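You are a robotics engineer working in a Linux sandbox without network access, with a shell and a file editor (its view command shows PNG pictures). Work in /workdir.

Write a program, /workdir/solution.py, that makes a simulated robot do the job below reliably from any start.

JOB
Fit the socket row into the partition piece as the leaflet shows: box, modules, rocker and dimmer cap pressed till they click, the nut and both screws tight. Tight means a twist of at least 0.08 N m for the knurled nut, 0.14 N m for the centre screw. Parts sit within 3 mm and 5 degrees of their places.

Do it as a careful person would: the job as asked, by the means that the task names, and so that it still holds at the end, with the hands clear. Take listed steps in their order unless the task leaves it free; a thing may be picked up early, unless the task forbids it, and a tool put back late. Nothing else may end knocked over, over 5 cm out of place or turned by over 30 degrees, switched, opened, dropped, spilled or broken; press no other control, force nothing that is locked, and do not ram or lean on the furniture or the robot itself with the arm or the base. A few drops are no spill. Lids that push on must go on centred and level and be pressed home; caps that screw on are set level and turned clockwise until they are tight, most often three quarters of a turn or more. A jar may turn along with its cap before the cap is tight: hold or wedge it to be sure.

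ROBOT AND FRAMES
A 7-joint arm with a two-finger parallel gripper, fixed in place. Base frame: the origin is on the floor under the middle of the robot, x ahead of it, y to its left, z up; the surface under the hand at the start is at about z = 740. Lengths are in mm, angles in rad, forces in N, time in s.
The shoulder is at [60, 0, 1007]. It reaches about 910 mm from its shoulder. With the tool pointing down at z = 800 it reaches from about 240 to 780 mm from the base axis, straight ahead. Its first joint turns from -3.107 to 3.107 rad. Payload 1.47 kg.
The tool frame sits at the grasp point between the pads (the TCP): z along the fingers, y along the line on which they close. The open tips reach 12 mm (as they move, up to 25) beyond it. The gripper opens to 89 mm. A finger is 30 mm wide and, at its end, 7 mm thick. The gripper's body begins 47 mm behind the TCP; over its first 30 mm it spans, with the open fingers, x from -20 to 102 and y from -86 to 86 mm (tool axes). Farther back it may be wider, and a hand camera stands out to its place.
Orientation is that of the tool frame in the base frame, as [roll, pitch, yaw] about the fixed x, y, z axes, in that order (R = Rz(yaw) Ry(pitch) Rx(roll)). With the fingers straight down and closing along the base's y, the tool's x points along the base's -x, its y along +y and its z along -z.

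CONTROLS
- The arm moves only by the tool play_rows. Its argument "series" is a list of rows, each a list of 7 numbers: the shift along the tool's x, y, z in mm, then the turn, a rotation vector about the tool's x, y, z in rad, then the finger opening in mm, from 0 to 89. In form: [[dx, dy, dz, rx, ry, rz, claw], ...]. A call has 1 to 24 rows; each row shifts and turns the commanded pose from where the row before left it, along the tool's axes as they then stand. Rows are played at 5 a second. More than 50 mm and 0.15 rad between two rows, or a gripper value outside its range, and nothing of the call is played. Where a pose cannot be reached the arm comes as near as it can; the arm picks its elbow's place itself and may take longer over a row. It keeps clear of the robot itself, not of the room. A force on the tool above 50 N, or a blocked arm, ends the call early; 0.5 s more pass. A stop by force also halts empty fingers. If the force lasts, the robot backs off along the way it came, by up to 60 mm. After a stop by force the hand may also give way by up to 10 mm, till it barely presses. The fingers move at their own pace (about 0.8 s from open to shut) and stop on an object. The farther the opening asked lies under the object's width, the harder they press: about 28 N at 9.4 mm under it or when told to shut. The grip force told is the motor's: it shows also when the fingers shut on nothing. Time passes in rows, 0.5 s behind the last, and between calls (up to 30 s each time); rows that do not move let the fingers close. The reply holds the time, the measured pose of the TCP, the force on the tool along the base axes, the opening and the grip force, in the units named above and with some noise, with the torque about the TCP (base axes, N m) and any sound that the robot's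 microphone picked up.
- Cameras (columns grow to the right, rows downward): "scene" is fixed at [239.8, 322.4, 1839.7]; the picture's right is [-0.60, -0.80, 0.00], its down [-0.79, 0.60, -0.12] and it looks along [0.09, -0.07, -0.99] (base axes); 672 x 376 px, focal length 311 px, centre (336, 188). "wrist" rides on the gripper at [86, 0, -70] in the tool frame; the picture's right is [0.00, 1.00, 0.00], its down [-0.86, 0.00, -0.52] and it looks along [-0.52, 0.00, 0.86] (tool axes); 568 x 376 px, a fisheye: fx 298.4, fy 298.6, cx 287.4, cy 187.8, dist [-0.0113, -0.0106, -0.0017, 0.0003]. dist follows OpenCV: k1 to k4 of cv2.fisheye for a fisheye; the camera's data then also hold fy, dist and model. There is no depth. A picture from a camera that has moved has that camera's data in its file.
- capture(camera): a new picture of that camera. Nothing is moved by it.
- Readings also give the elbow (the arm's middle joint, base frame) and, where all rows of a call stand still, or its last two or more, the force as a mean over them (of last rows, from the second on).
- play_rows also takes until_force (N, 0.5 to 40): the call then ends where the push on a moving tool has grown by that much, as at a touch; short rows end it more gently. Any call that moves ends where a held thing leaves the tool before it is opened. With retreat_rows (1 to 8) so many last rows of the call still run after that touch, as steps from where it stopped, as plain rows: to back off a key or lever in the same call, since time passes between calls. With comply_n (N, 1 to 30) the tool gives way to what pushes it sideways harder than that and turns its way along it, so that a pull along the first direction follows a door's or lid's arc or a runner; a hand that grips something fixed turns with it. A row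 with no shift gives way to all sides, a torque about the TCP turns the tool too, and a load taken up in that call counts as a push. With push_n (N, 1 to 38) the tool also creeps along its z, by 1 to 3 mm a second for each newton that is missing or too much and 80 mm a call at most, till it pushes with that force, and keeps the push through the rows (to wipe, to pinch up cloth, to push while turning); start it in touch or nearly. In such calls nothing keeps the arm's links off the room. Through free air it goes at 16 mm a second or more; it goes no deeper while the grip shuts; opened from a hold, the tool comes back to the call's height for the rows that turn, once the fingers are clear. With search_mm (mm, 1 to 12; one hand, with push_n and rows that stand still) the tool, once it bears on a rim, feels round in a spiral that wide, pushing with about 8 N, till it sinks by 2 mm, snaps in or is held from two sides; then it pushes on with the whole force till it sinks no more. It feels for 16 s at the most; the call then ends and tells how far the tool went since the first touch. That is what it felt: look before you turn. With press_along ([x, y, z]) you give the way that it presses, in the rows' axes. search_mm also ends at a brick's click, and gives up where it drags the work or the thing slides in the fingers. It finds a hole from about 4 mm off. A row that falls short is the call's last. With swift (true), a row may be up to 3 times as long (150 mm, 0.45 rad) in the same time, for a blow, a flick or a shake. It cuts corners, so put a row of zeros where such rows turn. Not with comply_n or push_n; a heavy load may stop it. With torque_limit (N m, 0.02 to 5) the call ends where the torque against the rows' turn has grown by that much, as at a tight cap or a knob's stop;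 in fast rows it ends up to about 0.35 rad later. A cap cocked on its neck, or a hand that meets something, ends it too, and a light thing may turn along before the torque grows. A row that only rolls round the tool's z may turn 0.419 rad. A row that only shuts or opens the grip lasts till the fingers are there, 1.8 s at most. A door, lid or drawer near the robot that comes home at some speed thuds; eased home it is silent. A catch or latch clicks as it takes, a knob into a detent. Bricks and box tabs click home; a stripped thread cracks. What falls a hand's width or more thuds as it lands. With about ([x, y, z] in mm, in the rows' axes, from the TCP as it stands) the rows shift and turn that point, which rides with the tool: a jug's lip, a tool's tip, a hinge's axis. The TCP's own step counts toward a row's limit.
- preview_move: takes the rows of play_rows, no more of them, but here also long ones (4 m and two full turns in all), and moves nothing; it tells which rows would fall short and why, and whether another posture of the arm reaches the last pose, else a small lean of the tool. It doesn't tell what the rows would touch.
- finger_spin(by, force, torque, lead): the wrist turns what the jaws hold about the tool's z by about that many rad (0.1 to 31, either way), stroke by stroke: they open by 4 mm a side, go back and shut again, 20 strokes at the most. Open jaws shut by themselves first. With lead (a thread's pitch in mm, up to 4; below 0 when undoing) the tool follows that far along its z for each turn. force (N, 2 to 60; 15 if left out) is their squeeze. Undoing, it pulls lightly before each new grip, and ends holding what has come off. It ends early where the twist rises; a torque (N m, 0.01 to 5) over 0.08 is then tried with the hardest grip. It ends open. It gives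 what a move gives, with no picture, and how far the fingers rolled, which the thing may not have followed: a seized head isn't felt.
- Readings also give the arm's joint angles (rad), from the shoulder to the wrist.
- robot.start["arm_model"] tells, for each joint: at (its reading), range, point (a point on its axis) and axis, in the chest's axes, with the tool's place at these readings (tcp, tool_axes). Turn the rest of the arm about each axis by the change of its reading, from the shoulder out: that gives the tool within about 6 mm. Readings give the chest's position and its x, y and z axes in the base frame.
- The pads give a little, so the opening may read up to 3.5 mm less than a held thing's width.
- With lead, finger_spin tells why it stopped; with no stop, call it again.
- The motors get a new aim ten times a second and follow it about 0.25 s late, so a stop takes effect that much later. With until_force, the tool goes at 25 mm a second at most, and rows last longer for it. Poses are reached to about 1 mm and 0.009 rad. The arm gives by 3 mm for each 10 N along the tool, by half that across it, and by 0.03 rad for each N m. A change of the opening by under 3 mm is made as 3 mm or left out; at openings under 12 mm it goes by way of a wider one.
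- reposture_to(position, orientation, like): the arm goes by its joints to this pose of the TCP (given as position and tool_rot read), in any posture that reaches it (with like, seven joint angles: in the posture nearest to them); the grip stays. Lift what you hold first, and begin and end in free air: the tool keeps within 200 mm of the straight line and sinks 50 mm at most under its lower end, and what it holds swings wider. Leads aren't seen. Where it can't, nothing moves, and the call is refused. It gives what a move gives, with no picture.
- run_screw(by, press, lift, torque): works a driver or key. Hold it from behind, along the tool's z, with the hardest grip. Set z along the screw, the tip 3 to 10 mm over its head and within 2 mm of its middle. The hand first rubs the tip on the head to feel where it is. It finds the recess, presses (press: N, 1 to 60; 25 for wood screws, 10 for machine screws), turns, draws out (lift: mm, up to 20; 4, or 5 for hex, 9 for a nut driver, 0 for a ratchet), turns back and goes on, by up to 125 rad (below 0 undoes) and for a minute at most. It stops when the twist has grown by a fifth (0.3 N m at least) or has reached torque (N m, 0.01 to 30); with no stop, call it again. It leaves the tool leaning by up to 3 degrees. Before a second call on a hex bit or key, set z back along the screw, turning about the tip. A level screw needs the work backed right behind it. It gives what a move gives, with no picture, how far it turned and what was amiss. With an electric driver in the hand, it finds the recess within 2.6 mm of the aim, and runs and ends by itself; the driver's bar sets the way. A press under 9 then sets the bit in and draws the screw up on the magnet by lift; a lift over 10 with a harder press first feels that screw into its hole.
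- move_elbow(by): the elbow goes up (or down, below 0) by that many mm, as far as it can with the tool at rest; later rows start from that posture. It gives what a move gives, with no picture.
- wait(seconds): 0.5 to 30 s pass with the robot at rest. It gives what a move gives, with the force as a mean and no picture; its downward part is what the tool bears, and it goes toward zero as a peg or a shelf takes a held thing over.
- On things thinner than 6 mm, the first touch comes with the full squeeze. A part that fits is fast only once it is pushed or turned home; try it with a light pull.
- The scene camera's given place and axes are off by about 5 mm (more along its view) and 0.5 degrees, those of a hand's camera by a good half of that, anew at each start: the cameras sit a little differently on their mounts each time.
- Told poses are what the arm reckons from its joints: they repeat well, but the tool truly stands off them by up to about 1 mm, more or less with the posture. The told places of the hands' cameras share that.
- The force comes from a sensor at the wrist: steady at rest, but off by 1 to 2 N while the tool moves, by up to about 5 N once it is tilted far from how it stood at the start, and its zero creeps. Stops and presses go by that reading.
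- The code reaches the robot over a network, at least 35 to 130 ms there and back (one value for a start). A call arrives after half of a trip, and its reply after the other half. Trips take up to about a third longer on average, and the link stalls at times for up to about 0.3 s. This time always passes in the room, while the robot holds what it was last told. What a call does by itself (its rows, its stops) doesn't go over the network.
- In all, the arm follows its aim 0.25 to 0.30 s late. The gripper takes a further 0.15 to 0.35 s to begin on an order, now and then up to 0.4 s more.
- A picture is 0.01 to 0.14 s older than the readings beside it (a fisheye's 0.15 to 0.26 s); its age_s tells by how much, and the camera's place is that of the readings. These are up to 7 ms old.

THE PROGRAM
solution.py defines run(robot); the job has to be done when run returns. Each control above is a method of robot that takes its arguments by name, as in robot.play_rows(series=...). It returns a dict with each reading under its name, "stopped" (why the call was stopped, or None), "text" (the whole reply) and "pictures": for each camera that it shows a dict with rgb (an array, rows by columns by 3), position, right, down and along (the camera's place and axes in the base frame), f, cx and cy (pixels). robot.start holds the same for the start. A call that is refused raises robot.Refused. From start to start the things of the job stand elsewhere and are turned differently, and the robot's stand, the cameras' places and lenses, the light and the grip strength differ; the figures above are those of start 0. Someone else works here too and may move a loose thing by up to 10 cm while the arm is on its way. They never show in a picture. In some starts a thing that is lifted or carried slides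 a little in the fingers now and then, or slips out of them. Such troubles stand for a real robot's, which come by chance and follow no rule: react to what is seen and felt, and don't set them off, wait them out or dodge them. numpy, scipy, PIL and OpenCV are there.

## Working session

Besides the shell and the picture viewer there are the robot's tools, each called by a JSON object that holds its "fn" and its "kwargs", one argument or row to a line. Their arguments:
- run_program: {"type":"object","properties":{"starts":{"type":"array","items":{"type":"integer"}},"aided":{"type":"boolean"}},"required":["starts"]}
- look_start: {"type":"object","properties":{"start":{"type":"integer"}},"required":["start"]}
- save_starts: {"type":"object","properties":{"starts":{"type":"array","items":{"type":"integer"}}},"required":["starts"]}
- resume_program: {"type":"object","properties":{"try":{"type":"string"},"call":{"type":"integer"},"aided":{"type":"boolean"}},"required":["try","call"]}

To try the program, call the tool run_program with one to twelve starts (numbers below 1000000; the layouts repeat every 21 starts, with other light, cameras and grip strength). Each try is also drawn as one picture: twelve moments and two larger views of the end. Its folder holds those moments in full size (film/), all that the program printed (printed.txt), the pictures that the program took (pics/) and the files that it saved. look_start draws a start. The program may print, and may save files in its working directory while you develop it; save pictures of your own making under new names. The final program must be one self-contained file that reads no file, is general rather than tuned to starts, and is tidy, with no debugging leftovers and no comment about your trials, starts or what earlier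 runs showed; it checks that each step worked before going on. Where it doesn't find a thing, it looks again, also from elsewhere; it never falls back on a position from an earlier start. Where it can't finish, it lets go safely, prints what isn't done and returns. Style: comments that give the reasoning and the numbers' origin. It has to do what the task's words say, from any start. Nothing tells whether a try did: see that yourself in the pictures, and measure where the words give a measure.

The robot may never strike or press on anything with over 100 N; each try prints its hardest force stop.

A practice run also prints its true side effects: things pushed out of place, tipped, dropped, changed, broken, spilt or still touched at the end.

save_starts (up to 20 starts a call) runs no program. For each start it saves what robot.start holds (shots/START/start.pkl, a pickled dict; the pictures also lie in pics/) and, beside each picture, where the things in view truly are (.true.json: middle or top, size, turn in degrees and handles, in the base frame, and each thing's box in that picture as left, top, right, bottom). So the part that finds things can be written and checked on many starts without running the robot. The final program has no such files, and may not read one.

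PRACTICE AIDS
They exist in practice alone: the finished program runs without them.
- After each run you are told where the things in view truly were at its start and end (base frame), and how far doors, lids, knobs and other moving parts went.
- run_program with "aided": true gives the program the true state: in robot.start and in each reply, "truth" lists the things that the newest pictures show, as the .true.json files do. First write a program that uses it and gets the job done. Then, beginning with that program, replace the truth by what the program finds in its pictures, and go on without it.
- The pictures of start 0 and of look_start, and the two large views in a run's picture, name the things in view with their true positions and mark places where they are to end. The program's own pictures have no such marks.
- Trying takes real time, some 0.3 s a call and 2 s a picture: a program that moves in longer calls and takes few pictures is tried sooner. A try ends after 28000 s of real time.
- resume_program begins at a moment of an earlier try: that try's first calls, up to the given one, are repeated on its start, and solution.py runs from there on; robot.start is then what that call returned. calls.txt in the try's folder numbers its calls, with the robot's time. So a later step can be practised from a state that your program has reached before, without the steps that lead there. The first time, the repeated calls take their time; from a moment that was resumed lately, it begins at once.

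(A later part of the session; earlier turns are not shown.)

```bash
cd /workdir && cat src/a_arm.py
```

```text
import heapq
from contextlib import suppress
from copy import copy
from itertools import islice, product

import cv2
import numpy as np
from scipy.fft import fft2, ifft2
from scipy.optimize import minimize
from scipy.spatial.transform import Rotation

UP = np.array([0., 0., 1.])
DEG = np.pi / 180


class Trouble(Exception):
    """A step did not work; whoever catches it tries again or gives up."""


class Refusal(Trouble):
    """The robot did not take a call."""


# ---------------------------------------------------------------- poses (4 x 4 matrices, mm)

def pose(p=(0, 0, 0), turn=(0, 0, 0)):
    T = np.eye(4)
    T[:3, :3] = cv2.Rodrigues(np.asarray(turn, float))[0]
    T[:3, 3] = p
    return T


def flat(x, y, z, yaw=0.):
    return pose((x, y, z), (0, 0, yaw))


def inv(T):
    out = np.eye(4)
    out[:3, :3] = T[:3, :3].T
    out[:3, 3] = -T[:3, :3].T @ T[:3, 3]
    return out


def apply(T, points):
    return np.asarray(points, float) @ T[:3, :3].T + T[:3, 3]


def turn_of(T):
    return Rotation.from_matrix(T[:3, :3]).as_rotvec()


def yaw_of(T):
    return np.arctan2(T[1, 0], T[0, 0])


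def lean_of(T):
    """Angle between a pose's z and the vertical, up or down."""
    return np.arccos(min(1., abs(T[2, 2])))


def upright(T):
    return T[2, 2] > np.cos(15 * DEG)


def raised(T, dz):
    return pose((0, 0, dz)) @ T


def wrap(angle, period=2 * np.pi):
    return (angle + period / 2) % period - period / 2


def norm(v):
    return float(np.linalg.norm(v))


def between(A, B, share):
    T = A @ pose(turn=turn_of(inv(A) @ B) * share)
    T[:3, 3] = A[:3, 3] + (B[:3, 3] - A[:3, 3]) * share
    return T


# A level pose times DOWN is the tool pointing down, its camera on the pose's +x side.
DOWN = pose(turn=(np.pi, 0, 0))


def tip(opening):
    """How far the fingertips reach beyond the TCP: they swing on links of 55 mm, which
    stand straight at an opening of 19 mm (measured by touching the bench)."""
    return 25.3 - 55 + np.sqrt(55 ** 2 - (opening / 2 - 9.5) ** 2)


# ---------------------------------------------------------------- the arm

SPRING = 1.85     # N for each mm that the commanded pose lies under a tool that bears on something


class Chain:
    """The arm's kinematics, from the model that the robot tells at the start."""

    def __init__(self, start):
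        model = start["arm_model"]
        chest = np.eye(4)
        chest[:3, :3] = np.array(start["chest axes"]).T
        chest[:3, 3] = start["chest position"]
        self.at, self.range = np.array(model["at"]), np.array(model["range"])
        self.points = apply(chest, model["point"])
        self.axes = np.array(model["axis"]) @ chest[:3, :3].T
        self.axes /= np.linalg.norm(self.axes, axis=1)[:, None]
        self.tool = chest @ pose(model["tcp"], Rotation.from_matrix(np.array(model["tool_axes"]).T).as_rotvec())
        self.shoulder = self.points[0]

    def forward(self, q):
        """The tool's pose, and a point on each joint's axis and that axis."""
        R, t, points, axes = np.eye(3), np.zeros(3), [], []
        for point, axis, angle in zip(self.points, self.axes, q - self.at):
            points.append(R @ point + t)
            axes.append(R @ axis)
            R = R @ cv2.Rodrigues(axis * angle)[0]
            t = points[-1] - R @ point
        T = np.eye(4)
        T[:3, :3], T[:3, 3] = R, t
        return T @ self.tool, np.array(points), np.array(axes)

    def polar(self, T):
        x, y = T[:2, 3] - self.shoulder[:2]
        return np.hypot(x, y), np.arctan2(y, x)

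    def solve(self, T, near=None):
        """Joints for a pose with the elbow on top (third joint at 0), or None. Margins are
        kept to the joints' ends and to the stretched arm, where it would follow badly, and the
        elbow is kept from swinging far back, where the camera's mast stands."""
        bearing = self.polar(T)[1]
        heading = np.arctan2(T[0, 1], -T[1, 1])
        q = np.array([bearing, 0.3, 0, 1.6, 0, 1.2, wrap(bearing - heading)] if near is None else near, float)
        q[2] = 0
        free = [0, 1, 3, 4, 5, 6]
        for _ in range(30):
            now, points, axes = self.forward(q)
            error = np.r_[(T[:3, 3] - now[:3, 3]) / 300, now[:3, :3] @ turn_of(inv(now) @ T)]
            if np.abs(error).max() < 1e-3:
                q[6] = wrap(q[6])
                inside = np.all((q > self.range[:, 0] + 0.12) & (q < self.range[:, 1] - 0.12))
                return q if inside and q[3] > 0.72 and q[1] > -0.75 else None
            J = np.c_[np.cross(axes, now[:3, 3] - points) / 300, axes].T[:, free]
            step = J.T @ np.linalg.solve(J @ J.T + 1e-3 * np.eye(6), error)
            q[free] += step * min(1, 0.5 / np.abs(step).max())
        return None


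class Arm:
    """Turns poses into rows. Rows count from the commanded pose, so that one is tracked."""

    def __init__(self, robot):
        self.robot, self.chain = robot, Chain(robot.start)
        self.reply, self.heard = robot.start, ""
        self.slipped = False
        self.aim, self.opening = self.pose, 89.

    @property
    def pose(self):
        return pose(self.reply["position"], Rotation.from_euler("xyz", self.reply["tool_rot"]).as_rotvec())

    @property
    def joints(self):
        return np.array(self.reply["joint angles"])

    @property
    def width(self):
        return self.reply["width"]

    @property
    def force(self):
        return np.array(self.reply["contact_force"])

    @property
    def snapped(self):
        """A push fit is heard to snap as it takes and to pop if it is pulled out again."""
        return self.heard.rfind("snap") > self.heard.rfind("pop")

    def call(self, control, **arguments):
        try:
            self.reply = getattr(self.robot, control)(**arguments)
        except self.robot.Refused as refusal:
            raise Refusal(f"{control} was refused: {refusal}")
        self.heard += "".join(line for line in self.reply["text"].splitlines() if line.startswith("heard"))
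        trace(self, control, arguments)
        # Fingers that press while they stand apart give way, which is told as a slip too.
        if "left the tool" in (self.reply["stopped"] or "") and self.opening == 0:
            self.slipped = True
            raise Trouble("a thing slipped out of the fingers")
        return self.reply["stopped"]

    def resync(self):
        """After a stop the commanded pose is where the tool got to. Its turn is kept unless
        that changed, since the readings' turn is coarser than the tracked one."""
        turned = norm(turn_of(inv(self.aim) @ self.pose)) > 0.03
        self.aim = self.pose if turned else pose(self.reply["position"], turn_of(self.aim))

    def play(self, poses, still=0, **options):
        """Go through the poses, then stand for some rows. Gives the reason of a stop, if any."""
        poses = list(poses)
        poses += [poses[-1] if poses else self.aim] * still
        for first in range(0, len(poses), 24):
            rows = []
            for T in poses[first:first + 24]:
                # The robot takes a row to 0.1 mm and 0.001 rad, so the aim is tracked that way too.
                step = inv(self.aim) @ T
                shift, turn = step[:3, 3].round(1), turn_of(step).round(3)
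                rows.append([float(v) for v in (*shift, *turn, self.opening)])
                self.aim = self.aim @ pose(shift, turn)
            stopped = self.call("play_rows", series=rows, **options)
            if "out of reach" in self.reply["text"]:
                self.resync()
                raise Trouble("the arm fell short of a pose")
            if stopped or (norm(self.force) < 3 and norm(self.aim[:3, 3] - self.reply["position"]) > 4.5):
                self.resync()
            if stopped:
                return stopped
        return None

    def line(self, T, step=40., still=0, **options):
        move = inv(self.aim) @ T
        count = int(max(1, np.ceil(norm(move[:3, 3]) / step), np.ceil(norm(turn_of(move)) / 0.13)))
        return self.play([between(self.aim, T, (i + 1) / count) for i in range(count)], still, **options)

    def lift(self, by, step=40., **options):
        return self.line(raised(self.aim, by), step, **options)

    def shift(self, by, step=40., **options):
        return self.line(pose(by) @ self.aim, step, **options)

    def press(self, rest):
        """Push straight down, in steps, till a push fit snaps. They take up to 45 N, and at 50 N
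        the robot stops by itself. The arm would push the tool outward by half as much, so the
        aim is drawn inward and follows the sideways force."""
        bearing = self.chain.polar(self.aim)[1]
        inward = -0.13 * np.array([np.cos(bearing), np.sin(bearing)])
        for _ in range(12):
            push = self.force[2] - rest
            if push > 45.5 or self.snapped:
                break
            depth = min(5, (47 - push) / 2)
            if self.shift((*(inward * depth * (push > 3) + 0.12 * self.force[:2]), -depth), step=3, still=1):
                break
        # Some push is left on, since a pull of 5 N may undo the fit.
        push = self.force[2] - rest
        if push > 8:
            self.shift((self.reply["position"] - self.aim[:3, 3]) * (1 - 6 / push), step=3, still=1)

    def push(self, force, rows, rest, **options):
        """Let the robot itself keep up a downward push. It does not tell how deep it leaves the
        commanded pose, so that is reckoned from the load."""
        self.play([], still=rows, push_n=force, press_along=[float(v) for v in -self.aim[2, :3]], **options)
        self.aim = pose(self.pose[:3, 3] - (self.force[2] - rest) / SPRING * UP, turn_of(self.aim))

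    def relax(self, rest=0.):
        """Take the aim back to where the tool stands, so that it bears on nothing."""
        for _ in range(3):
            if abs(self.force[2] - rest) < 3 and norm(self.force[:2]) < 3:
                break
            self.shift(np.array(self.reply["position"]) - self.aim[:3, 3] + 0.1 * (self.force - rest * UP), step=8, still=1)

    def grip(self, opening):
        self.opening = float(np.clip(opening, 0, 89))
        return self.play([], still=3)

    def swing(self, T, joints):
        """Go to a pose by the joints, which also brings the elbow back on top."""
        self.call("reposture_to", position=[float(v) for v in T[:3, 3]], like=[float(v) for v in joints],
                  orientation=[float(v) for v in Rotation.from_matrix(T[:3, :3]).as_euler("xyz")])
        self.aim = T
        if self.reply["stopped"]:
            self.resync()
            raise Trouble("the arm was stopped on its way")
```

```bash
cd /workdir && cat src/b_shapes.py
```

```text
# ---------------------------------------------------------------- shapes
# Sizes were measured in close pictures. A part's frame has its origin under its middle and
# its x along the row. An edge sample is: point, tangent, and the depth of the face under the
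# edge, given below 0 where the edge is rounded and shows only as an outline.

def stroke(a, b, count, drop=0.):
    a, b = np.array(a, float), np.array(b, float)
    share = 0.06 + 0.88 * (np.arange(count)[:, None] + 0.5) / count
    return np.c_[a + (b - a) * share, np.tile((b - a) / norm(b - a), (count, 1)), np.full(count, drop)]


def rectangle(length, width, z, x=0., y=0., drop=0., pitch=3.):
    corners = [(x + i * length / 2, y + j * width / 2, z) for i, j in ((-1, -1), (1, -1), (1, 1), (-1, 1))]
    return np.vstack([stroke(corners[i], corners[(i + 1) % 4], max(2, int((length, width)[i % 2] / pitch)), drop)
                      for i in range(4)])


def circle(diameter, z, x=0., y=0., drop=0.):
    a = np.linspace(0, 2 * np.pi, max(10, int(diameter * 1.3)), endpoint=False)
    return np.c_[x + diameter / 2 * np.cos(a), y + diameter / 2 * np.sin(a), 0 * a + z,
                 -np.sin(a), np.cos(a), 0 * a, 0 * a + drop]


def walls(length, width, low, high):
    """A block's foot and its upright edges."""
    return np.vstack([rectangle(length, width, low)] + [stroke((x, y, low), (x, y, high), int((high - low) / 3))
                                                        for x in (-length / 2, length / 2) for y in (-width / 2, width / 2)])


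def barrel(diameter, height):
    """Lines down a round part's side, every 15 degrees."""
    ends = diameter / 2 * np.exp(1j * np.arange(24) * np.pi / 12)
    return np.vstack([stroke((end.real, end.imag, 0), (end.real, end.imag, height), 10) for end in ends])


def hole(edges):
    """Outlines run with the material on their left, so a hole's runs the other way round."""
    return edges * (1, 1, 1, -1, -1, -1, 1)


def apply_edges(T, edges):
    return np.c_[apply(T, edges[:, :3]), edges[:, 3:6] @ T[:3, :3].T, edges[:, 6]]


def block(length, width, low, high, x=0., y=0.):
    """A solid is the matrix that takes the cube from -1 to 1 to it, so poses move it."""
    return pose((x, y, (low + high) / 2)) @ np.diag([length / 2, width / 2, (high - low) / 2, 1])


def beam(a, b, half):
    """A solid round the line from a to b."""
    solid = pose((a + b) / 2, Rotation.align_vectors([b - a], [UP])[0].as_rotvec())
    return solid @ np.diag([half, half, norm(b - a) / 2 + half / 2, 1])


def clearance(A, B, enough=40.):
    """The least gap between two sets of solids, by separating axes; below 0 they overlap."""
    apart = A[:, None, :3, 3] - B[None, :, :3, 3]
    size = [np.linalg.norm(S[:, :3, :3], axis=(1, 2)) for S in (A, B)]
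    i, j = np.nonzero(np.linalg.norm(apart, axis=2) < size[0][:, None] + size[1] + enough)
    if not len(i):
        return enough
    a, b = A[i, :3, :3].swapaxes(1, 2), B[j, :3, :3].swapaxes(1, 2)
    axes = np.concatenate([a, b, np.cross(a[:, :, None], b[:, None]).reshape(-1, 9, 3)], 1)
    lengths = np.linalg.norm(axes, axis=2)
    gaps = np.abs((axes * apart[i, j, None]).sum(2)) - np.abs(axes @ np.concatenate([a, b], 1).swapaxes(1, 2)).sum(2)
    return min(enough, np.where(lengths > 1e-3, gaps / (lengths + 1e-9), -1e3).max(1).min())


def lowest(solids):
    return (solids[:, 2, 3] - np.abs(solids[:, 2, :3]).sum(1)).min()


def hidden(eye, points, solids, grow=0.):
    """Which points have a solid between them and the eye."""
    if not len(solids):
        return np.zeros(len(points), bool)
    half = np.linalg.norm(solids[:, :3, :3], axis=1)[:, None]
    axes = solids[:, :3, :3] / half
    start = (eye - solids[:, None, :3, 3]) @ axes
    ray = (points - eye) @ axes + 1e-9
    a, b = (-half - grow - start) / ray, (half + grow - start) / ray
    enter, leave = np.minimum(a, b).max(2), np.maximum(a, b).min(2)
    return ((enter < leave) & (leave > 0) & (enter < 1)).any(0)


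def spots(xs, ys, z):
    return np.array([(x, y, z) for x in xs for y in ys], float)


class Shape:
    """tone is the colour at the points of face, as tone() gives it. slack is how many pixels an
    edge may be off: more on a bevel, which shows now one border, now the other. turn is the
    range of headings that look different. The edges below are sought only once it has tumbled."""

    def __init__(self, edges, solids, tone, face, below=(), slack=0.8, turn=(0, 180)):
        self.edges, self.solids, self.tone, self.face = np.vstack(edges), np.array(solids), np.array(tone), face
        self.slack, self.turn, self.round = slack, turn, turn == (0, 0)
        reach = np.abs(self.solids[:, :3, 3]) + np.abs(self.solids[:, :3, :3]).sum(2)
        self.length, self.width, self.height = reach.max(0) * (2, 2, 1)
        self.tumbled = copy(self)
        self.tumbled.edges, self.tumbled.tumbled = np.vstack([*edges, *below]), self.tumbled
        self.tumbled.slack = max(slack, 1.1)
        if self.round:
            self.tumbled.face = face - self.height / 2 * UP

    def middle(self, T):
        return apply(T, self.height / 2 * UP)

    def showing(self, T, eye):
        """The edge samples that the part itself leaves in sight. Of the lines down a round
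        part's side only those show that lie on its outline."""
        points = apply(T, self.edges[:, :3])
        shown = ~hidden(eye, points, T @ self.solids, -0.4)
        if self.round:
            ray, out = apply(inv(T), eye)[:2] - self.edges[:, :2], self.edges[:, :2]
            grazing = np.abs((ray * out).sum(1)) < np.sin(7.5 * DEG) * np.linalg.norm(ray, axis=1) * np.linalg.norm(out, axis=1)
            shown = np.where(self.edges[:, 5] > 0.99, grazing, shown)
        return shown


PITCH = 71.                                  # from one place of the row to the next
PLACES = (np.arange(4) - 1.5) * PITCH
BOARD = 62.5                                 # the partition's top over the bench
SLOT = (282., 68.2)                          # its opening
PLATE, BLOCK_TOP, BLOCK = 28., 38., 46.      # a module's plate, and the block that stands on it
BUSH = 10.                                   # the threaded bush on the dimmer module
RIM = 45.                                    # the box's rim over its bottom
FRAME_TOP, LEDGE = 12., 7.                   # the frame's face, and the ledge that bears the covers
COVER, COVER_FLOOR = 55., 9.                 # a cover's side, and the floor that bears its screw
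LEANING = pose(turn=(57 * DEG, 0, 0))        # the leaflet's slope
BIT, DRIVER = 6., 225.6                      # the driver's tip and top over the bench when it is in its block
HEAD, SHANK, SCREW = 9., 10.5, 15.           # a screw: width of the head, length under it and in all
# A screw's frame is that of one lying on head and tip, with the head over the origin and the
# tip toward -x. This is where its tip then is, with z up its axis.
SCREW_TIP = pose((0, 0, 4.8), (0, 76.5 * DEG, 0)) @ pose((0, 0, -12.5))
WHITE, RED = (-0.12, 0.27, 0.39), (0.87, 0.2, -0.7)


def module(tone, *edges, extra=()):
    """Under the plate hangs a body with a catch on two sides."""
    return Shape([rectangle(70, 70, PLATE), rectangle(BLOCK, BLOCK, PLATE), rectangle(42, 42, BLOCK_TOP, drop=-10),
                  rectangle(5, 5, PLATE, y=30), rectangle(5, 5, PLATE, y=-30), *edges],
                 [block(70, 70, PLATE - 1.5, PLATE), block(38, 38, 0, PLATE), block(BLOCK, 12, 10, PLATE),
                  block(BLOCK, BLOCK, PLATE - 4, PLATE + 6), block(42, 42, PLATE, BLOCK_TOP), *extra],
                 tone, spots((-15, 15), (-15, 15), BLOCK_TOP),
                 [walls(38, 38, 0, PLATE - 4), rectangle(BLOCK, BLOCK, PLATE - 1.5), rectangle(70, 70, PLATE - 1.5),
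                  rectangle(5, 5, PLATE - 1.5, y=30), rectangle(5, 5, PLATE - 1.5, y=-30)])


def corners(z, out=19):
    return spots((-out, out), (-out, out), z)


def cover(height, bore, edges, solids, tone, **options):
    """Underneath, a cover is a tray that goes over its module's block."""
    tray = [block(COVER, 3.5, 0, 6, y=s * 25.75) for s in (-1, 1)] + [block(3.5, COVER, 0, 6, x=s * 25.75) for s in (-1, 1)]
    below = [walls(COVER, COVER, 0, height), rectangle(48, 48, 0), rectangle(48, 48, 6)] + [circle(bore, 6)] * (bore > 0)
    return Shape(edges, [block(COVER, COVER, 6, COVER_FLOOR), *tray, *solids], tone, corners(height), below, **options)


SHAPES = {
    "partition": Shape(
        [rectangle(340, 150, BOARD, drop=12, pitch=6), hole(rectangle(*SLOT, BOARD, drop=12, pitch=6))]
        + [circle(7.3, BOARD, x, y) for x in (-150, 0, 150) for y in (-60, 60)],
        [block(340, 41, BOARD - 12.5, BOARD, y=s * 54.6) for s in (-1, 1)]
        + [block(29, 150, BOARD - 12.5, BOARD, x=s * 155.5) for s in (-1, 1)]
        + [block(340, 34, 0, BOARD - 12.5, y=s * 57) for s in (-1, 1)],
        (-0.34, 0.19, 0.24), spots((-100, -50, 50, 100), (-55, 55), BOARD)),
    # The leaflet leans back from its front edge, which is its origin; the slab stands for its prop too.
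    "leaflet": Shape(
        [apply_edges(LEANING, stroke(a, b, count)) for a, b, count in
         (((-210, 0, 0), (210, 0, 0), 30), ((210, 0, 0), (210, 30, 0), 15), ((-210, 30, 0), (-210, 0, 0), 15))],
        [LEANING @ block(420, 316, -60, 0, y=158), block(420, 90, 0, 160, y=150)],
        (-0.08, 0.2, 0), apply(LEANING, spots(range(-190, 191, 20), (8, 30, 60), 0)), slack=1.5, turn=(-35, 35)),
    # The driver as it stands in its block: the cross on its top and the black pads on two sides.
    "driver": Shape(
        [rectangle(12, 2.7, DRIVER, pitch=1.5), rectangle(2.7, 12, DRIVER, pitch=1.5)]
        + [apply_edges(pose((0, s * 21.5, 163.7), (np.pi / 2, 0, 0)), rectangle(25.9, 64, 0, pitch=2)) for s in (-1, 1)],
        [block(42, 42, 120, DRIVER), block(26, 26, 92, 120), block(6, 6, BIT, 92)], RED, corners(DRIVER - 12, 11),
        [walls(40, 40, 120, DRIVER), rectangle(40, 40, DRIVER), stroke((0, 0, BIT), (0, 0, 92), 20)]),
    # The block is as brown as the bench, so it is told by the driver that stands in it.
    "tool block": Shape(
        [rectangle(70, 105, 70), rectangle(12, 2.7, DRIVER, pitch=1), rectangle(2.7, 12, DRIVER, pitch=1)],
        [block(70, 105, 0, 70)], RED, corners(DRIVER, 11), slack=1.5),
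    "box": Shape(
        [rectangle(286.6, 73.2, RIM, pitch=4), rectangle(276.4, 62.8, RIM, pitch=4)]
        + [circle(20, 3, x) for x in PLACES],
        [block(286, 5, 0, RIM, y=s * 34) for s in (-1, 1)] + [block(5, 73, 0, RIM, x=s * 140.7) for s in (-1, 1)]
        + [block(280, 66, 0, 2)] + [block(2, 64, 0, RIM - 3, x=x) for x in (-PITCH, 0, PITCH)]
        + [block(7, 7, 0, RIM + 1, x, s * 30) for x in PLACES for s in (-1, 1)],
        (0.77, -0.5, -0.87), spots(np.r_[PLACES - 18, PLACES + 18], (-12, 12), 3), [walls(286, 73, 0, RIM)]),
    "frame": Shape(
        [rectangle(292.4, 79.4, FRAME_TOP, drop=-12, pitch=4)] + [rectangle(47, 47, LEDGE, x, pitch=4) for x in PLACES]
        + [hole(rectangle(56, 56, FRAME_TOP, x, drop=5, pitch=4)) for x in PLACES],
        [block(294, 12.5, 0, FRAME_TOP, y=s * 34.25) for s in (-1, 1)]
        + [block(15, 81, 0, FRAME_TOP, x=x) for x in (-PITCH, 0, PITCH)]
        + [block(12.5, 81, 0, FRAME_TOP, x=s * 140.75) for s in (-1, 1)]
        + [block(280, 5, 0, LEDGE, y=s * 26) for s in (-1, 1)] + [block(24, 56, 0, LEDGE, x=x) for x in (-PITCH, 0, PITCH)]
        + [block(5, 56, 0, LEDGE, x=s * 132.5) for s in (-1, 1)],
        WHITE, spots((-PITCH, 0, PITCH), (-20, 0, 20), FRAME_TOP),
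        [walls(294, 81, 0, FRAME_TOP)] + [rectangle(47, 47, 0, x, pitch=4) for x in PLACES]),
    "dimmer module": module((-0.8, -0.3, -0.1), extra=[block(BUSH, BUSH, BLOCK_TOP, 48), block(6, 6, 48, 60)]),
    "data module": module((-0.6, 0.9, -0.55), rectangle(5, 5, BLOCK_TOP), rectangle(12, 12, BLOCK_TOP, 14),
                          rectangle(12, 12, BLOCK_TOP, -14)),
    "power module": module((-0.11, 0.27, -0.8), rectangle(5, 5, BLOCK_TOP), circle(6, BLOCK_TOP, 9.5),
                           circle(6, BLOCK_TOP, -9.5)),
    "switch module": module((-0.13, 0.28, -0.08), rectangle(14, 24, BLOCK_TOP)),
    "socket cover": cover(
        15, 5.3, [rectangle(COVER, COVER, 15, drop=15), hole(circle(38.1, 15, drop=6)), circle(5.3, COVER_FLOOR),
                  circle(5, COVER_FLOOR, 9.5), circle(5, COVER_FLOOR, -9.5)],
        [block(COVER, 8, 6, 15, y=s * 23.5) for s in (-1, 1)] + [block(8, COVER, 6, 15, x=s * 23.5) for s in (-1, 1)], RED),
    "data cover": cover(
        14, 5.3, [rectangle(16.8, 53.8, 14, s * 18.3, drop=5) for s in (-1, 1)]
        + [rectangle(12, 12, 14, s * 18, pitch=2) for s in (-1, 1)] + [circle(5.3, COVER_FLOOR)],
        [block(17.5, COVER, 6, 14, s * 18.75) for s in (-1, 1)], (-0.24, 0.43, 0.13)),
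    "dimmer cover": cover(9, 10.6, [rectangle(COVER, COVER, 9, drop=9), circle(10.6, 9)], [], WHITE, turn=(0, 90)),
    "rocker": cover(13.2, 0, [rectangle(54, 54, 13.2, drop=13), stroke((-27, 0, 14), (27, 0, 14), 18)],
                    [block(54, 54, 6, 13.2)], (-0.13, 0.29, 0.1), slack=2.),
    # The cap is black but for the disc on its top; of its outline only the foot is sharp.
    "cap": Shape([circle(25.8, 22), circle(35.7, 20.5, drop=-20), circle(36.4, 0)],
                 [flat(0, 0, 0, a * DEG) @ block(35, 9.4, 0, 20.5) for a in range(0, 180, 30)] + [block(18, 18, 0, 22)],
                 (-0.03, 0.1, -0.7), circle(31, 22)[:, :3], [circle(28.5, 0), barrel(36.2, 20)], slack=1.2, turn=(0, 0)),
    "nut": Shape([circle(21, 9, drop=9), circle(12, 9)], [flat(0, 0, 0, a * DEG) @ block(20.4, 5.4, 0, 9) for a in range(0, 180, 30)],
                 (0.05, -0.3, -0.1), circle(16.5, 9)[:, :3],
                 [circle(21, 0), circle(12, 0), barrel(21, 9)], turn=(0, 0)),
    # A hand screwdriver and a wooden strip with two holes are only in the way.
    "hand driver": Shape([rectangle(62, 32, 22, x=-57), rectangle(90, 5.4, 15, x=50, pitch=5)],
                         [block(106, 34, 0, 22, x=-53), block(100, 6, 0, 15, x=50)],
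                         (-0.08, 0.23, -0.7), spots((-75, -60, -45), (-4, 4), 28), slack=2.5, turn=(0, 360)),
    "strip": Shape([rectangle(22, 90, 14), circle(5.4, 14, y=22.5), circle(5.4, 14, y=-22.5)], [block(22, 90, 0, 14)],
                   (0.07, -0.13, 0.05), spots((-4, 4), (-34, 0, 34), 14), slack=1.5),
    "screw": Shape([circle(HEAD, 0)], [SCREW_TIP @ block(4.5, 4.5, 0, SHANK), SCREW_TIP @ block(HEAD, HEAD, SHANK, SCREW)],
                   None, None),
}


def fingers(opening):
    """The fingers in the tool's frame. Their outline was felt against an edge: 7 mm thick at
    the tip, 14 up to 40 mm from it, then widening to the knuckle."""
    end = tip(opening)
    steps = (7, 0, 10), (14, 10, 40), (19, 40, 46), (26, 46, 52), (34, 52, 56), (43, 56, 75)
    return np.array([block(30, thick, end - far, end - near, y=side * (opening + thick) / 2)
                     for side in (-1, 1) for thick, near, far in steps])


def hand_body(opening):
    """As the scene camera shows them: the fingers' links, the tapering body, the wrist's last
    link, the camera and its stalk, and a small box on the back."""
    return np.array([block(30, opening + 90, -85, -47), block(46, 98, -75, -47), block(58, 98, -105, -75),
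                     block(76, 98, -150, -105), block(90, 100, -250, -150), block(36, 26, -102, -62, x=89),
                     block(44, 10, -128, -90, x=56), block(26, 38, -120, -78, x=-43)])


def hand(opening):
    return np.concatenate([fingers(opening), hand_body(opening)])
```

```bash
cd /workdir && cat src/c_vision.py src/d_screw.py
```

```text
# ---------------------------------------------------------------- pictures

class View:
    """A picture and its camera. mount is the error of the told camera pose, in its own axes."""

    def __init__(self, picture, tool=None, opening=0., on_tool=None):
        self.data, self.tool, self.opening = picture, tool, opening
        self.rgb = cv2.GaussianBlur(picture["rgb"].astype(np.float32), (0, 0), 0.6)
        axes = np.array([picture["right"], picture["down"], picture["along"]]).T
        self.told = self.camera = pose(picture["position"], Rotation.from_matrix(axes).as_rotvec())
        if on_tool is not None:
            self.told = self.camera = tool @ on_tool
        self.fingers = [] if tool is None else tool @ fingers(opening)
        self.explain(())

    def mounted(self, mount):
        self.camera = self.told @ mount
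        return self

    @property
    def eye(self):
        return self.camera[:3, 3]

    def project(self, points):
        data = self.data
        x, y, z = np.moveaxis((points - self.eye) @ self.camera[:3, :3], -1, 0)
        if "dist" in data:
            radius = np.hypot(x, y) + 1e-9
            angle = np.arctan2(radius, z)
            scale = angle * np.polyval([*data["dist"][::-1], 1], angle ** 2) / radius
        else:
            scale = 1 / np.maximum(z, 1e-3)
        return np.stack([data["f"] * scale * x + data["cx"], data.get("fy", data["f"]) * scale * y + data["cy"]], -1)

    def ground(self, pixels, height):
        """The points at that height which these pixels show."""
        data = self.data
        xy = (np.asarray(pixels, float) - (data["cx"], data["cy"])) / (data["f"], data.get("fy", data["f"]))
        radius = np.linalg.norm(xy, axis=-1, keepdims=True) + 1e-9
        angle = radius if "dist" in data else np.arctan(radius)
        for _ in range(5 * ("dist" in data)):
            angle = radius / np.polyval([*data["dist"][::-1], 1], angle ** 2)
        ray = np.concatenate([xy / radius * np.sin(angle), np.cos(angle)], -1) @ self.camera[:3, :3].T
        return self.eye + ray * (height - self.eye[2]) / np.minimum(ray[..., 2:], -1e-3)

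    def inside(self, pixels):
        """Within the picture, and within the fisheye's round field, which ends at 315 px."""
        height, width = self.rgb.shape[:2]
        u, v = pixels[..., 0], pixels[..., 1]
        good = (u > 4) & (u < width - 5) & (v > 4) & (v < height - 5)
        if "dist" in self.data:
            good &= (np.hypot(u - self.data["cx"], v - self.data["cy"]) < 305) & (v < height - 16)
        return good

    def sample(self, pixels, image=None):
        pixels = pixels.astype(np.float32)
        return cv2.remap(self.rgb if image is None else image, pixels[..., 0], pixels[..., 1], cv2.INTER_CUBIC).clip(0)

    def clear(self, solids):
        """A mask of the pixels that show neither the fingers nor these solids."""
        mask = self.inside(np.moveaxis(np.indices(self.rgb.shape[:2])[::-1], 0, -1)).astype(np.float32)
        for solid in (*self.fingers, *solids):
            # A fisheye bends long edges, so long solids are drawn piece by piece.
            counts = np.ceil(np.linalg.norm(solid[:3, :3], axis=0) / 25).astype(int)
            lattice = np.stack(np.meshgrid(*(np.linspace(-1, 1, n + 1) for n in counts), indexing="ij"), -1)
            pixels = np.clip(self.project(apply(solid, lattice)), -2000, 2000).astype(np.int32)
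            for i, j, k in np.ndindex(*counts):
                cv2.fillConvexPoly(mask, cv2.convexHull(pixels[i:i + 2, j:j + 2, k:k + 2].reshape(-1, 2)), 0)
        return cv2.erode(mask, np.ones((3, 3)))

    def explain(self, things):
        """Mark the edges of known things, given as shape and pose: new is low there, else 1."""
        self.new = np.ones(self.rgb.shape[:2], np.float32)
        solids = [T @ shape.solids for shape, T in things]
        for shape, T in things:
            edges = apply_edges(T, shape.tumbled.edges)
            edges = edges[~hidden(self.eye, edges[:, :3], np.concatenate(solids), -0.4)]
            ends = self.project(edges[:, None, :3] + edges[:, None, 3:6] * [[-3], [3]])
            cv2.polylines(self.new, np.round(ends.clip(-2000, 2000)).astype(np.int32), False, 0.25, 3)

    def meter(self, partition):
        """Take the bench's colour, which is most of what lies round the partition."""
        points = apply(partition, np.mgrid[-380:400:10, -200:200:10, 0:1].reshape(3, -1).T)
        colours = self.sample(self.project(points)[None])[0, self.sees(points, partition @ SHAPES["partition"].solids)]
        self.wood = np.median(colours, 0) if len(colours) else np.ones(3)
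        for _ in range(3 * (len(colours) > 20)):
            off = np.linalg.norm(tone(colours, self.wood) * (1, 1, 0.3), axis=1)
            self.wood = np.median(colours[off <= np.median(off)], 0)
        return self

    def sees(self, points, blockers=()):
        return (self.inside(self.project(points)) & ~hidden(self.eye, points, self.fingers, 1.5)
                & ~hidden(self.eye, points, blockers, 0.5))

    def edges(self, shape, T, reach, blockers):
        """Look for the shape's edges within reach pixels of where pose T puts them. Gives the
        samples that should show, and the edge's pixel, normal and step in grey levels at each."""
        points = apply(T, shape.edges[:, :3])
        pixels = self.project(points)
        along = self.project(points + shape.edges[:, 3:6] @ T[:3, :3].T) - pixels
        along /= np.linalg.norm(along, axis=1)[:, None] + 1e-9
        normal = along[:, ::-1] * [-1, 1]
        shown = self.sees(points, blockers) & shape.showing(T, self.eye)
        # A side face seen almost edge-on puts a second edge right next to the one sought.
        drop = shape.edges[:, 6]
        side = ((self.project(points - np.abs(drop[:, None]) * T[:3, 2]) - pixels) * normal).sum(1)
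        shown &= np.where(drop < 0, side < -2, (side < 0.4) | (side > 3.5))
        if not shown.any():
            return shown, pixels[shown], normal[shown], np.zeros(0)
        pixels, along, normal = pixels[shown], along[shown], normal[shown]
        offsets = np.arange(-reach - 0.75, reach + 0.76, 0.25)
        line = pixels[:, None] + offsets[:, None] * normal[:, None]
        profile = sum(self.sample(line + k * along[:, None]) for k in (-1, 0, 1)) / 3
        slope = np.linalg.norm(profile[:, 4:] - profile[:, :-4], axis=2)
        before, here, after, offsets = slope[:, :-2], slope[:, 1:-1], slope[:, 2:], offsets[3:-3]
        # Of the peaks the nearest fairly strong one is taken, so strength counts by its root.
        merit = ((here >= before) & (here > after)) * np.sqrt(here) * np.exp(-0.5 * (offsets / reach) ** 2)
        best = np.arange(len(pixels)), merit.argmax(1)
        a, b, c = before[best], here[best], after[best]
        offset = offsets[best[1]] + 0.125 * np.clip((a - c) / np.minimum(a - 2 * b + c, -1e-6), -1, 1)
        return shown, pixels + offset[:, None] * normal, normal, (merit[best] > 0) * b


def settle(residuals, x, spread, pixel):
    """Robust least squares: residuals in pixels, x drawn toward 0 as far as spread says."""
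    for _ in range(4):
        r = residuals(x)
        J = np.stack([(residuals(x + step) - r) / 1e-3 for step in np.diag(spread * 1e-3)], 1)
        # Neighbouring samples share their errors, so four of them count as one.
        weight = 0.25 / (pixel ** 2 + r ** 2)
        x = x - spread * np.linalg.solve(J.T @ (J * weight[:, None]) + np.eye(len(x)), J.T @ (weight * r) + x / spread)
    return x


# How far a pose may be from its guess: x, y, z in mm and turns about them in rad.
LYING = np.array([15, 15, 0.7, 0.002, 0.002, 0.3])
SEATED = np.array([1, 1, 1, 0.01, 0.01, 0.02])
TUMBLED = np.array([5, 5, 8, 0.2, 0.2, 0.15])
# Between the pads, in the tool's frame: as it was gripped, and after it has slid.
GRIPPED = np.array([1.5, 1.5, 0.4, 0.003, 0.005, 0.008])
SLID = np.array([2, 1, 3, 0.005, 0.05, 0.008])
MOUNT = np.array([2.5, 2.5, 5, 0.005, 0.005, 0.005])


class Fit:
    """The pose that lays a shape's edges on those of the pictures. With mount (the guess and
    its spread) the camera's mount is fitted along with it. share is the part of the edges that
    should show and were found within a pixel; strength counts faint ones less, since grain gives them too."""

    def __init__(self, shape, guess, views, spread=LYING, reach=6., blockers=(), mount=None, about=None):
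        shape = shape if upright(guess) else shape.tumbled
        about = pose(apply(guess, (0, 0, shape.height))) if about is None else about

        def place(x):
            if mount:
                self.mount = mount[0] @ pose(x[6:9], x[9:])
                for view in views:
                    view.mounted(self.mount)
            return about @ pose(x[:3], x[3:6]) @ inv(about) @ guess

        def residuals(x):
            points = apply(place(x), shape.edges[:, :3])
            return np.concatenate([((view.project(points[shown]) - pixels) * normal).sum(1)[step > 4]
                                   for view, (shown, pixels, normal, step) in zip(views, seen)])

        spread = np.r_[spread, mount[1] if mount else []]
        if shape.round and upright(guess) and spread[5] > 0.1:
            spread[5] = 1e-4        # a round part shows no turn
        x = np.zeros(len(spread))
        for reach in (reach, max(2., reach * 0.7), max(2., reach * 0.45), 2., 1.5):
            seen = [view.edges(shape, place(x), reach, blockers) for view in views]
            x = settle(residuals, x, spread, reach / 5)
        r = np.abs(residuals(x))
        self.pose, self.count = place(x), sum(shown.sum() for shown, *_ in seen)
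        self.share = (r < shape.slack).sum() / max(self.count, 1)
        worth = np.concatenate([(step / (step + 10) * view.new[tuple(pixels.round().astype(int).clip(0, np.array(view.new.shape[::-1]) - 1).T[::-1])])[step > 4]
                                for view, (_, pixels, _, step) in zip(views, seen)])
        self.strength = (worth / (1 + (r / shape.slack) ** 4)).sum() / max(self.count, 1)
        trace_fit(self, shape, views, seen)

    def good(self, share=0.6):
        return self.count >= 20 and self.share >= share


def brassness(rgb):
    """Brass gives back far less blue than the wood does, in light and shade alike."""
    return np.log((rgb[..., 0] + rgb[..., 1] + 12) / (2 * rgb[..., 2] + 12))


class ScrewFit:
    """A screw is too small and shiny for edges, so its outline is laid over its colour."""

    PARTS = [apply(SCREW_TIP, np.vstack([circle(width, z)[:, :3] for width, z in rings]))
             for rings in (((3.2, 0), (4.5, 0.8), (4.5, SHANK)), ((HEAD, SHANK), (HEAD, 14), (6.3, SCREW)))]

    def __init__(self, guess, view):
        self.view, self.pose, self.share = view, guess, 0.
        middle = apply(guess, (-4, 0, 3))
        if not view.sees(middle[None])[0]:
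            return
        self.scale = view.data["f"] / norm(middle - view.eye)
        self.half = int(14 * self.scale) + 3
        self.centre = np.round(view.project(middle))
        window = brassness(cv2.getRectSubPix(view.rgb, (2 * self.half + 1,) * 2, tuple(self.centre)))
        window = np.maximum(window - np.median(window), 0)
        self.contrast = np.sort(window.ravel())[-int(35 * self.scale ** 2):].mean()
        self.seen = np.clip(window / (0.6 * self.contrast + 1e-3), 0, 1)
        # The search starts on the colour's centre of mass, in every heading.
        weight = self.seen ** 3 + 1e-9
        pixel = np.array([(weight * index).sum() for index in np.indices(weight.shape)[::-1]]) / weight.sum()
        middle = view.ground(self.centre + pixel - self.half, middle[2])

        def place(x):
            return flat(middle[0] + x[0], middle[1] + x[1], guess[2, 3], x[2] / 8) @ pose((3, 0, 0))

        def mismatch(x):
            return -self.overlap(place(x))

        starts = [np.array([0, 0, 8 * yaw * DEG]) for yaw in range(0, 360, 15)]
        start = min(starts, key=mismatch)
        found = [minimize(mismatch, x, method="Nelder-Mead",
                          options=dict(initial_simplex=np.vstack([x, x + np.eye(3)]), xatol=0.03, fatol=1e-3))
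                 for x in (start, start + (0, 0, 8 * np.pi))]
        best = min(found, key=lambda result: result.fun)
        self.pose, self.share = place(best.x), -best.fun
        say('   screw fit', self.pose[:3, 3], yaw_of(self.pose) / DEG, [round(-r.fun, 3) for r in found], self.contrast)

    def overlap(self, T):
        size = 2 * self.half + 1
        canvas = np.zeros((4 * size, 4 * size), np.uint8)
        for part in self.PARTS:
            corners = (self.view.project(apply(T, part)) - self.centre + self.half + 0.375) * 64
            cv2.fillConvexPoly(canvas, cv2.convexHull(corners.astype(np.int32)), 255, shift=4)
        drawn = cv2.GaussianBlur(cv2.resize(canvas, (size, size), interpolation=cv2.INTER_AREA) / 255, (0, 0), 0.8)
        return 2 * (drawn * self.seen).sum() / ((drawn ** 2).sum() + (self.seen ** 2).sum() + 1e-6)

    def good(self):
        return self.share > 0.75 and self.contrast > 0.2
```

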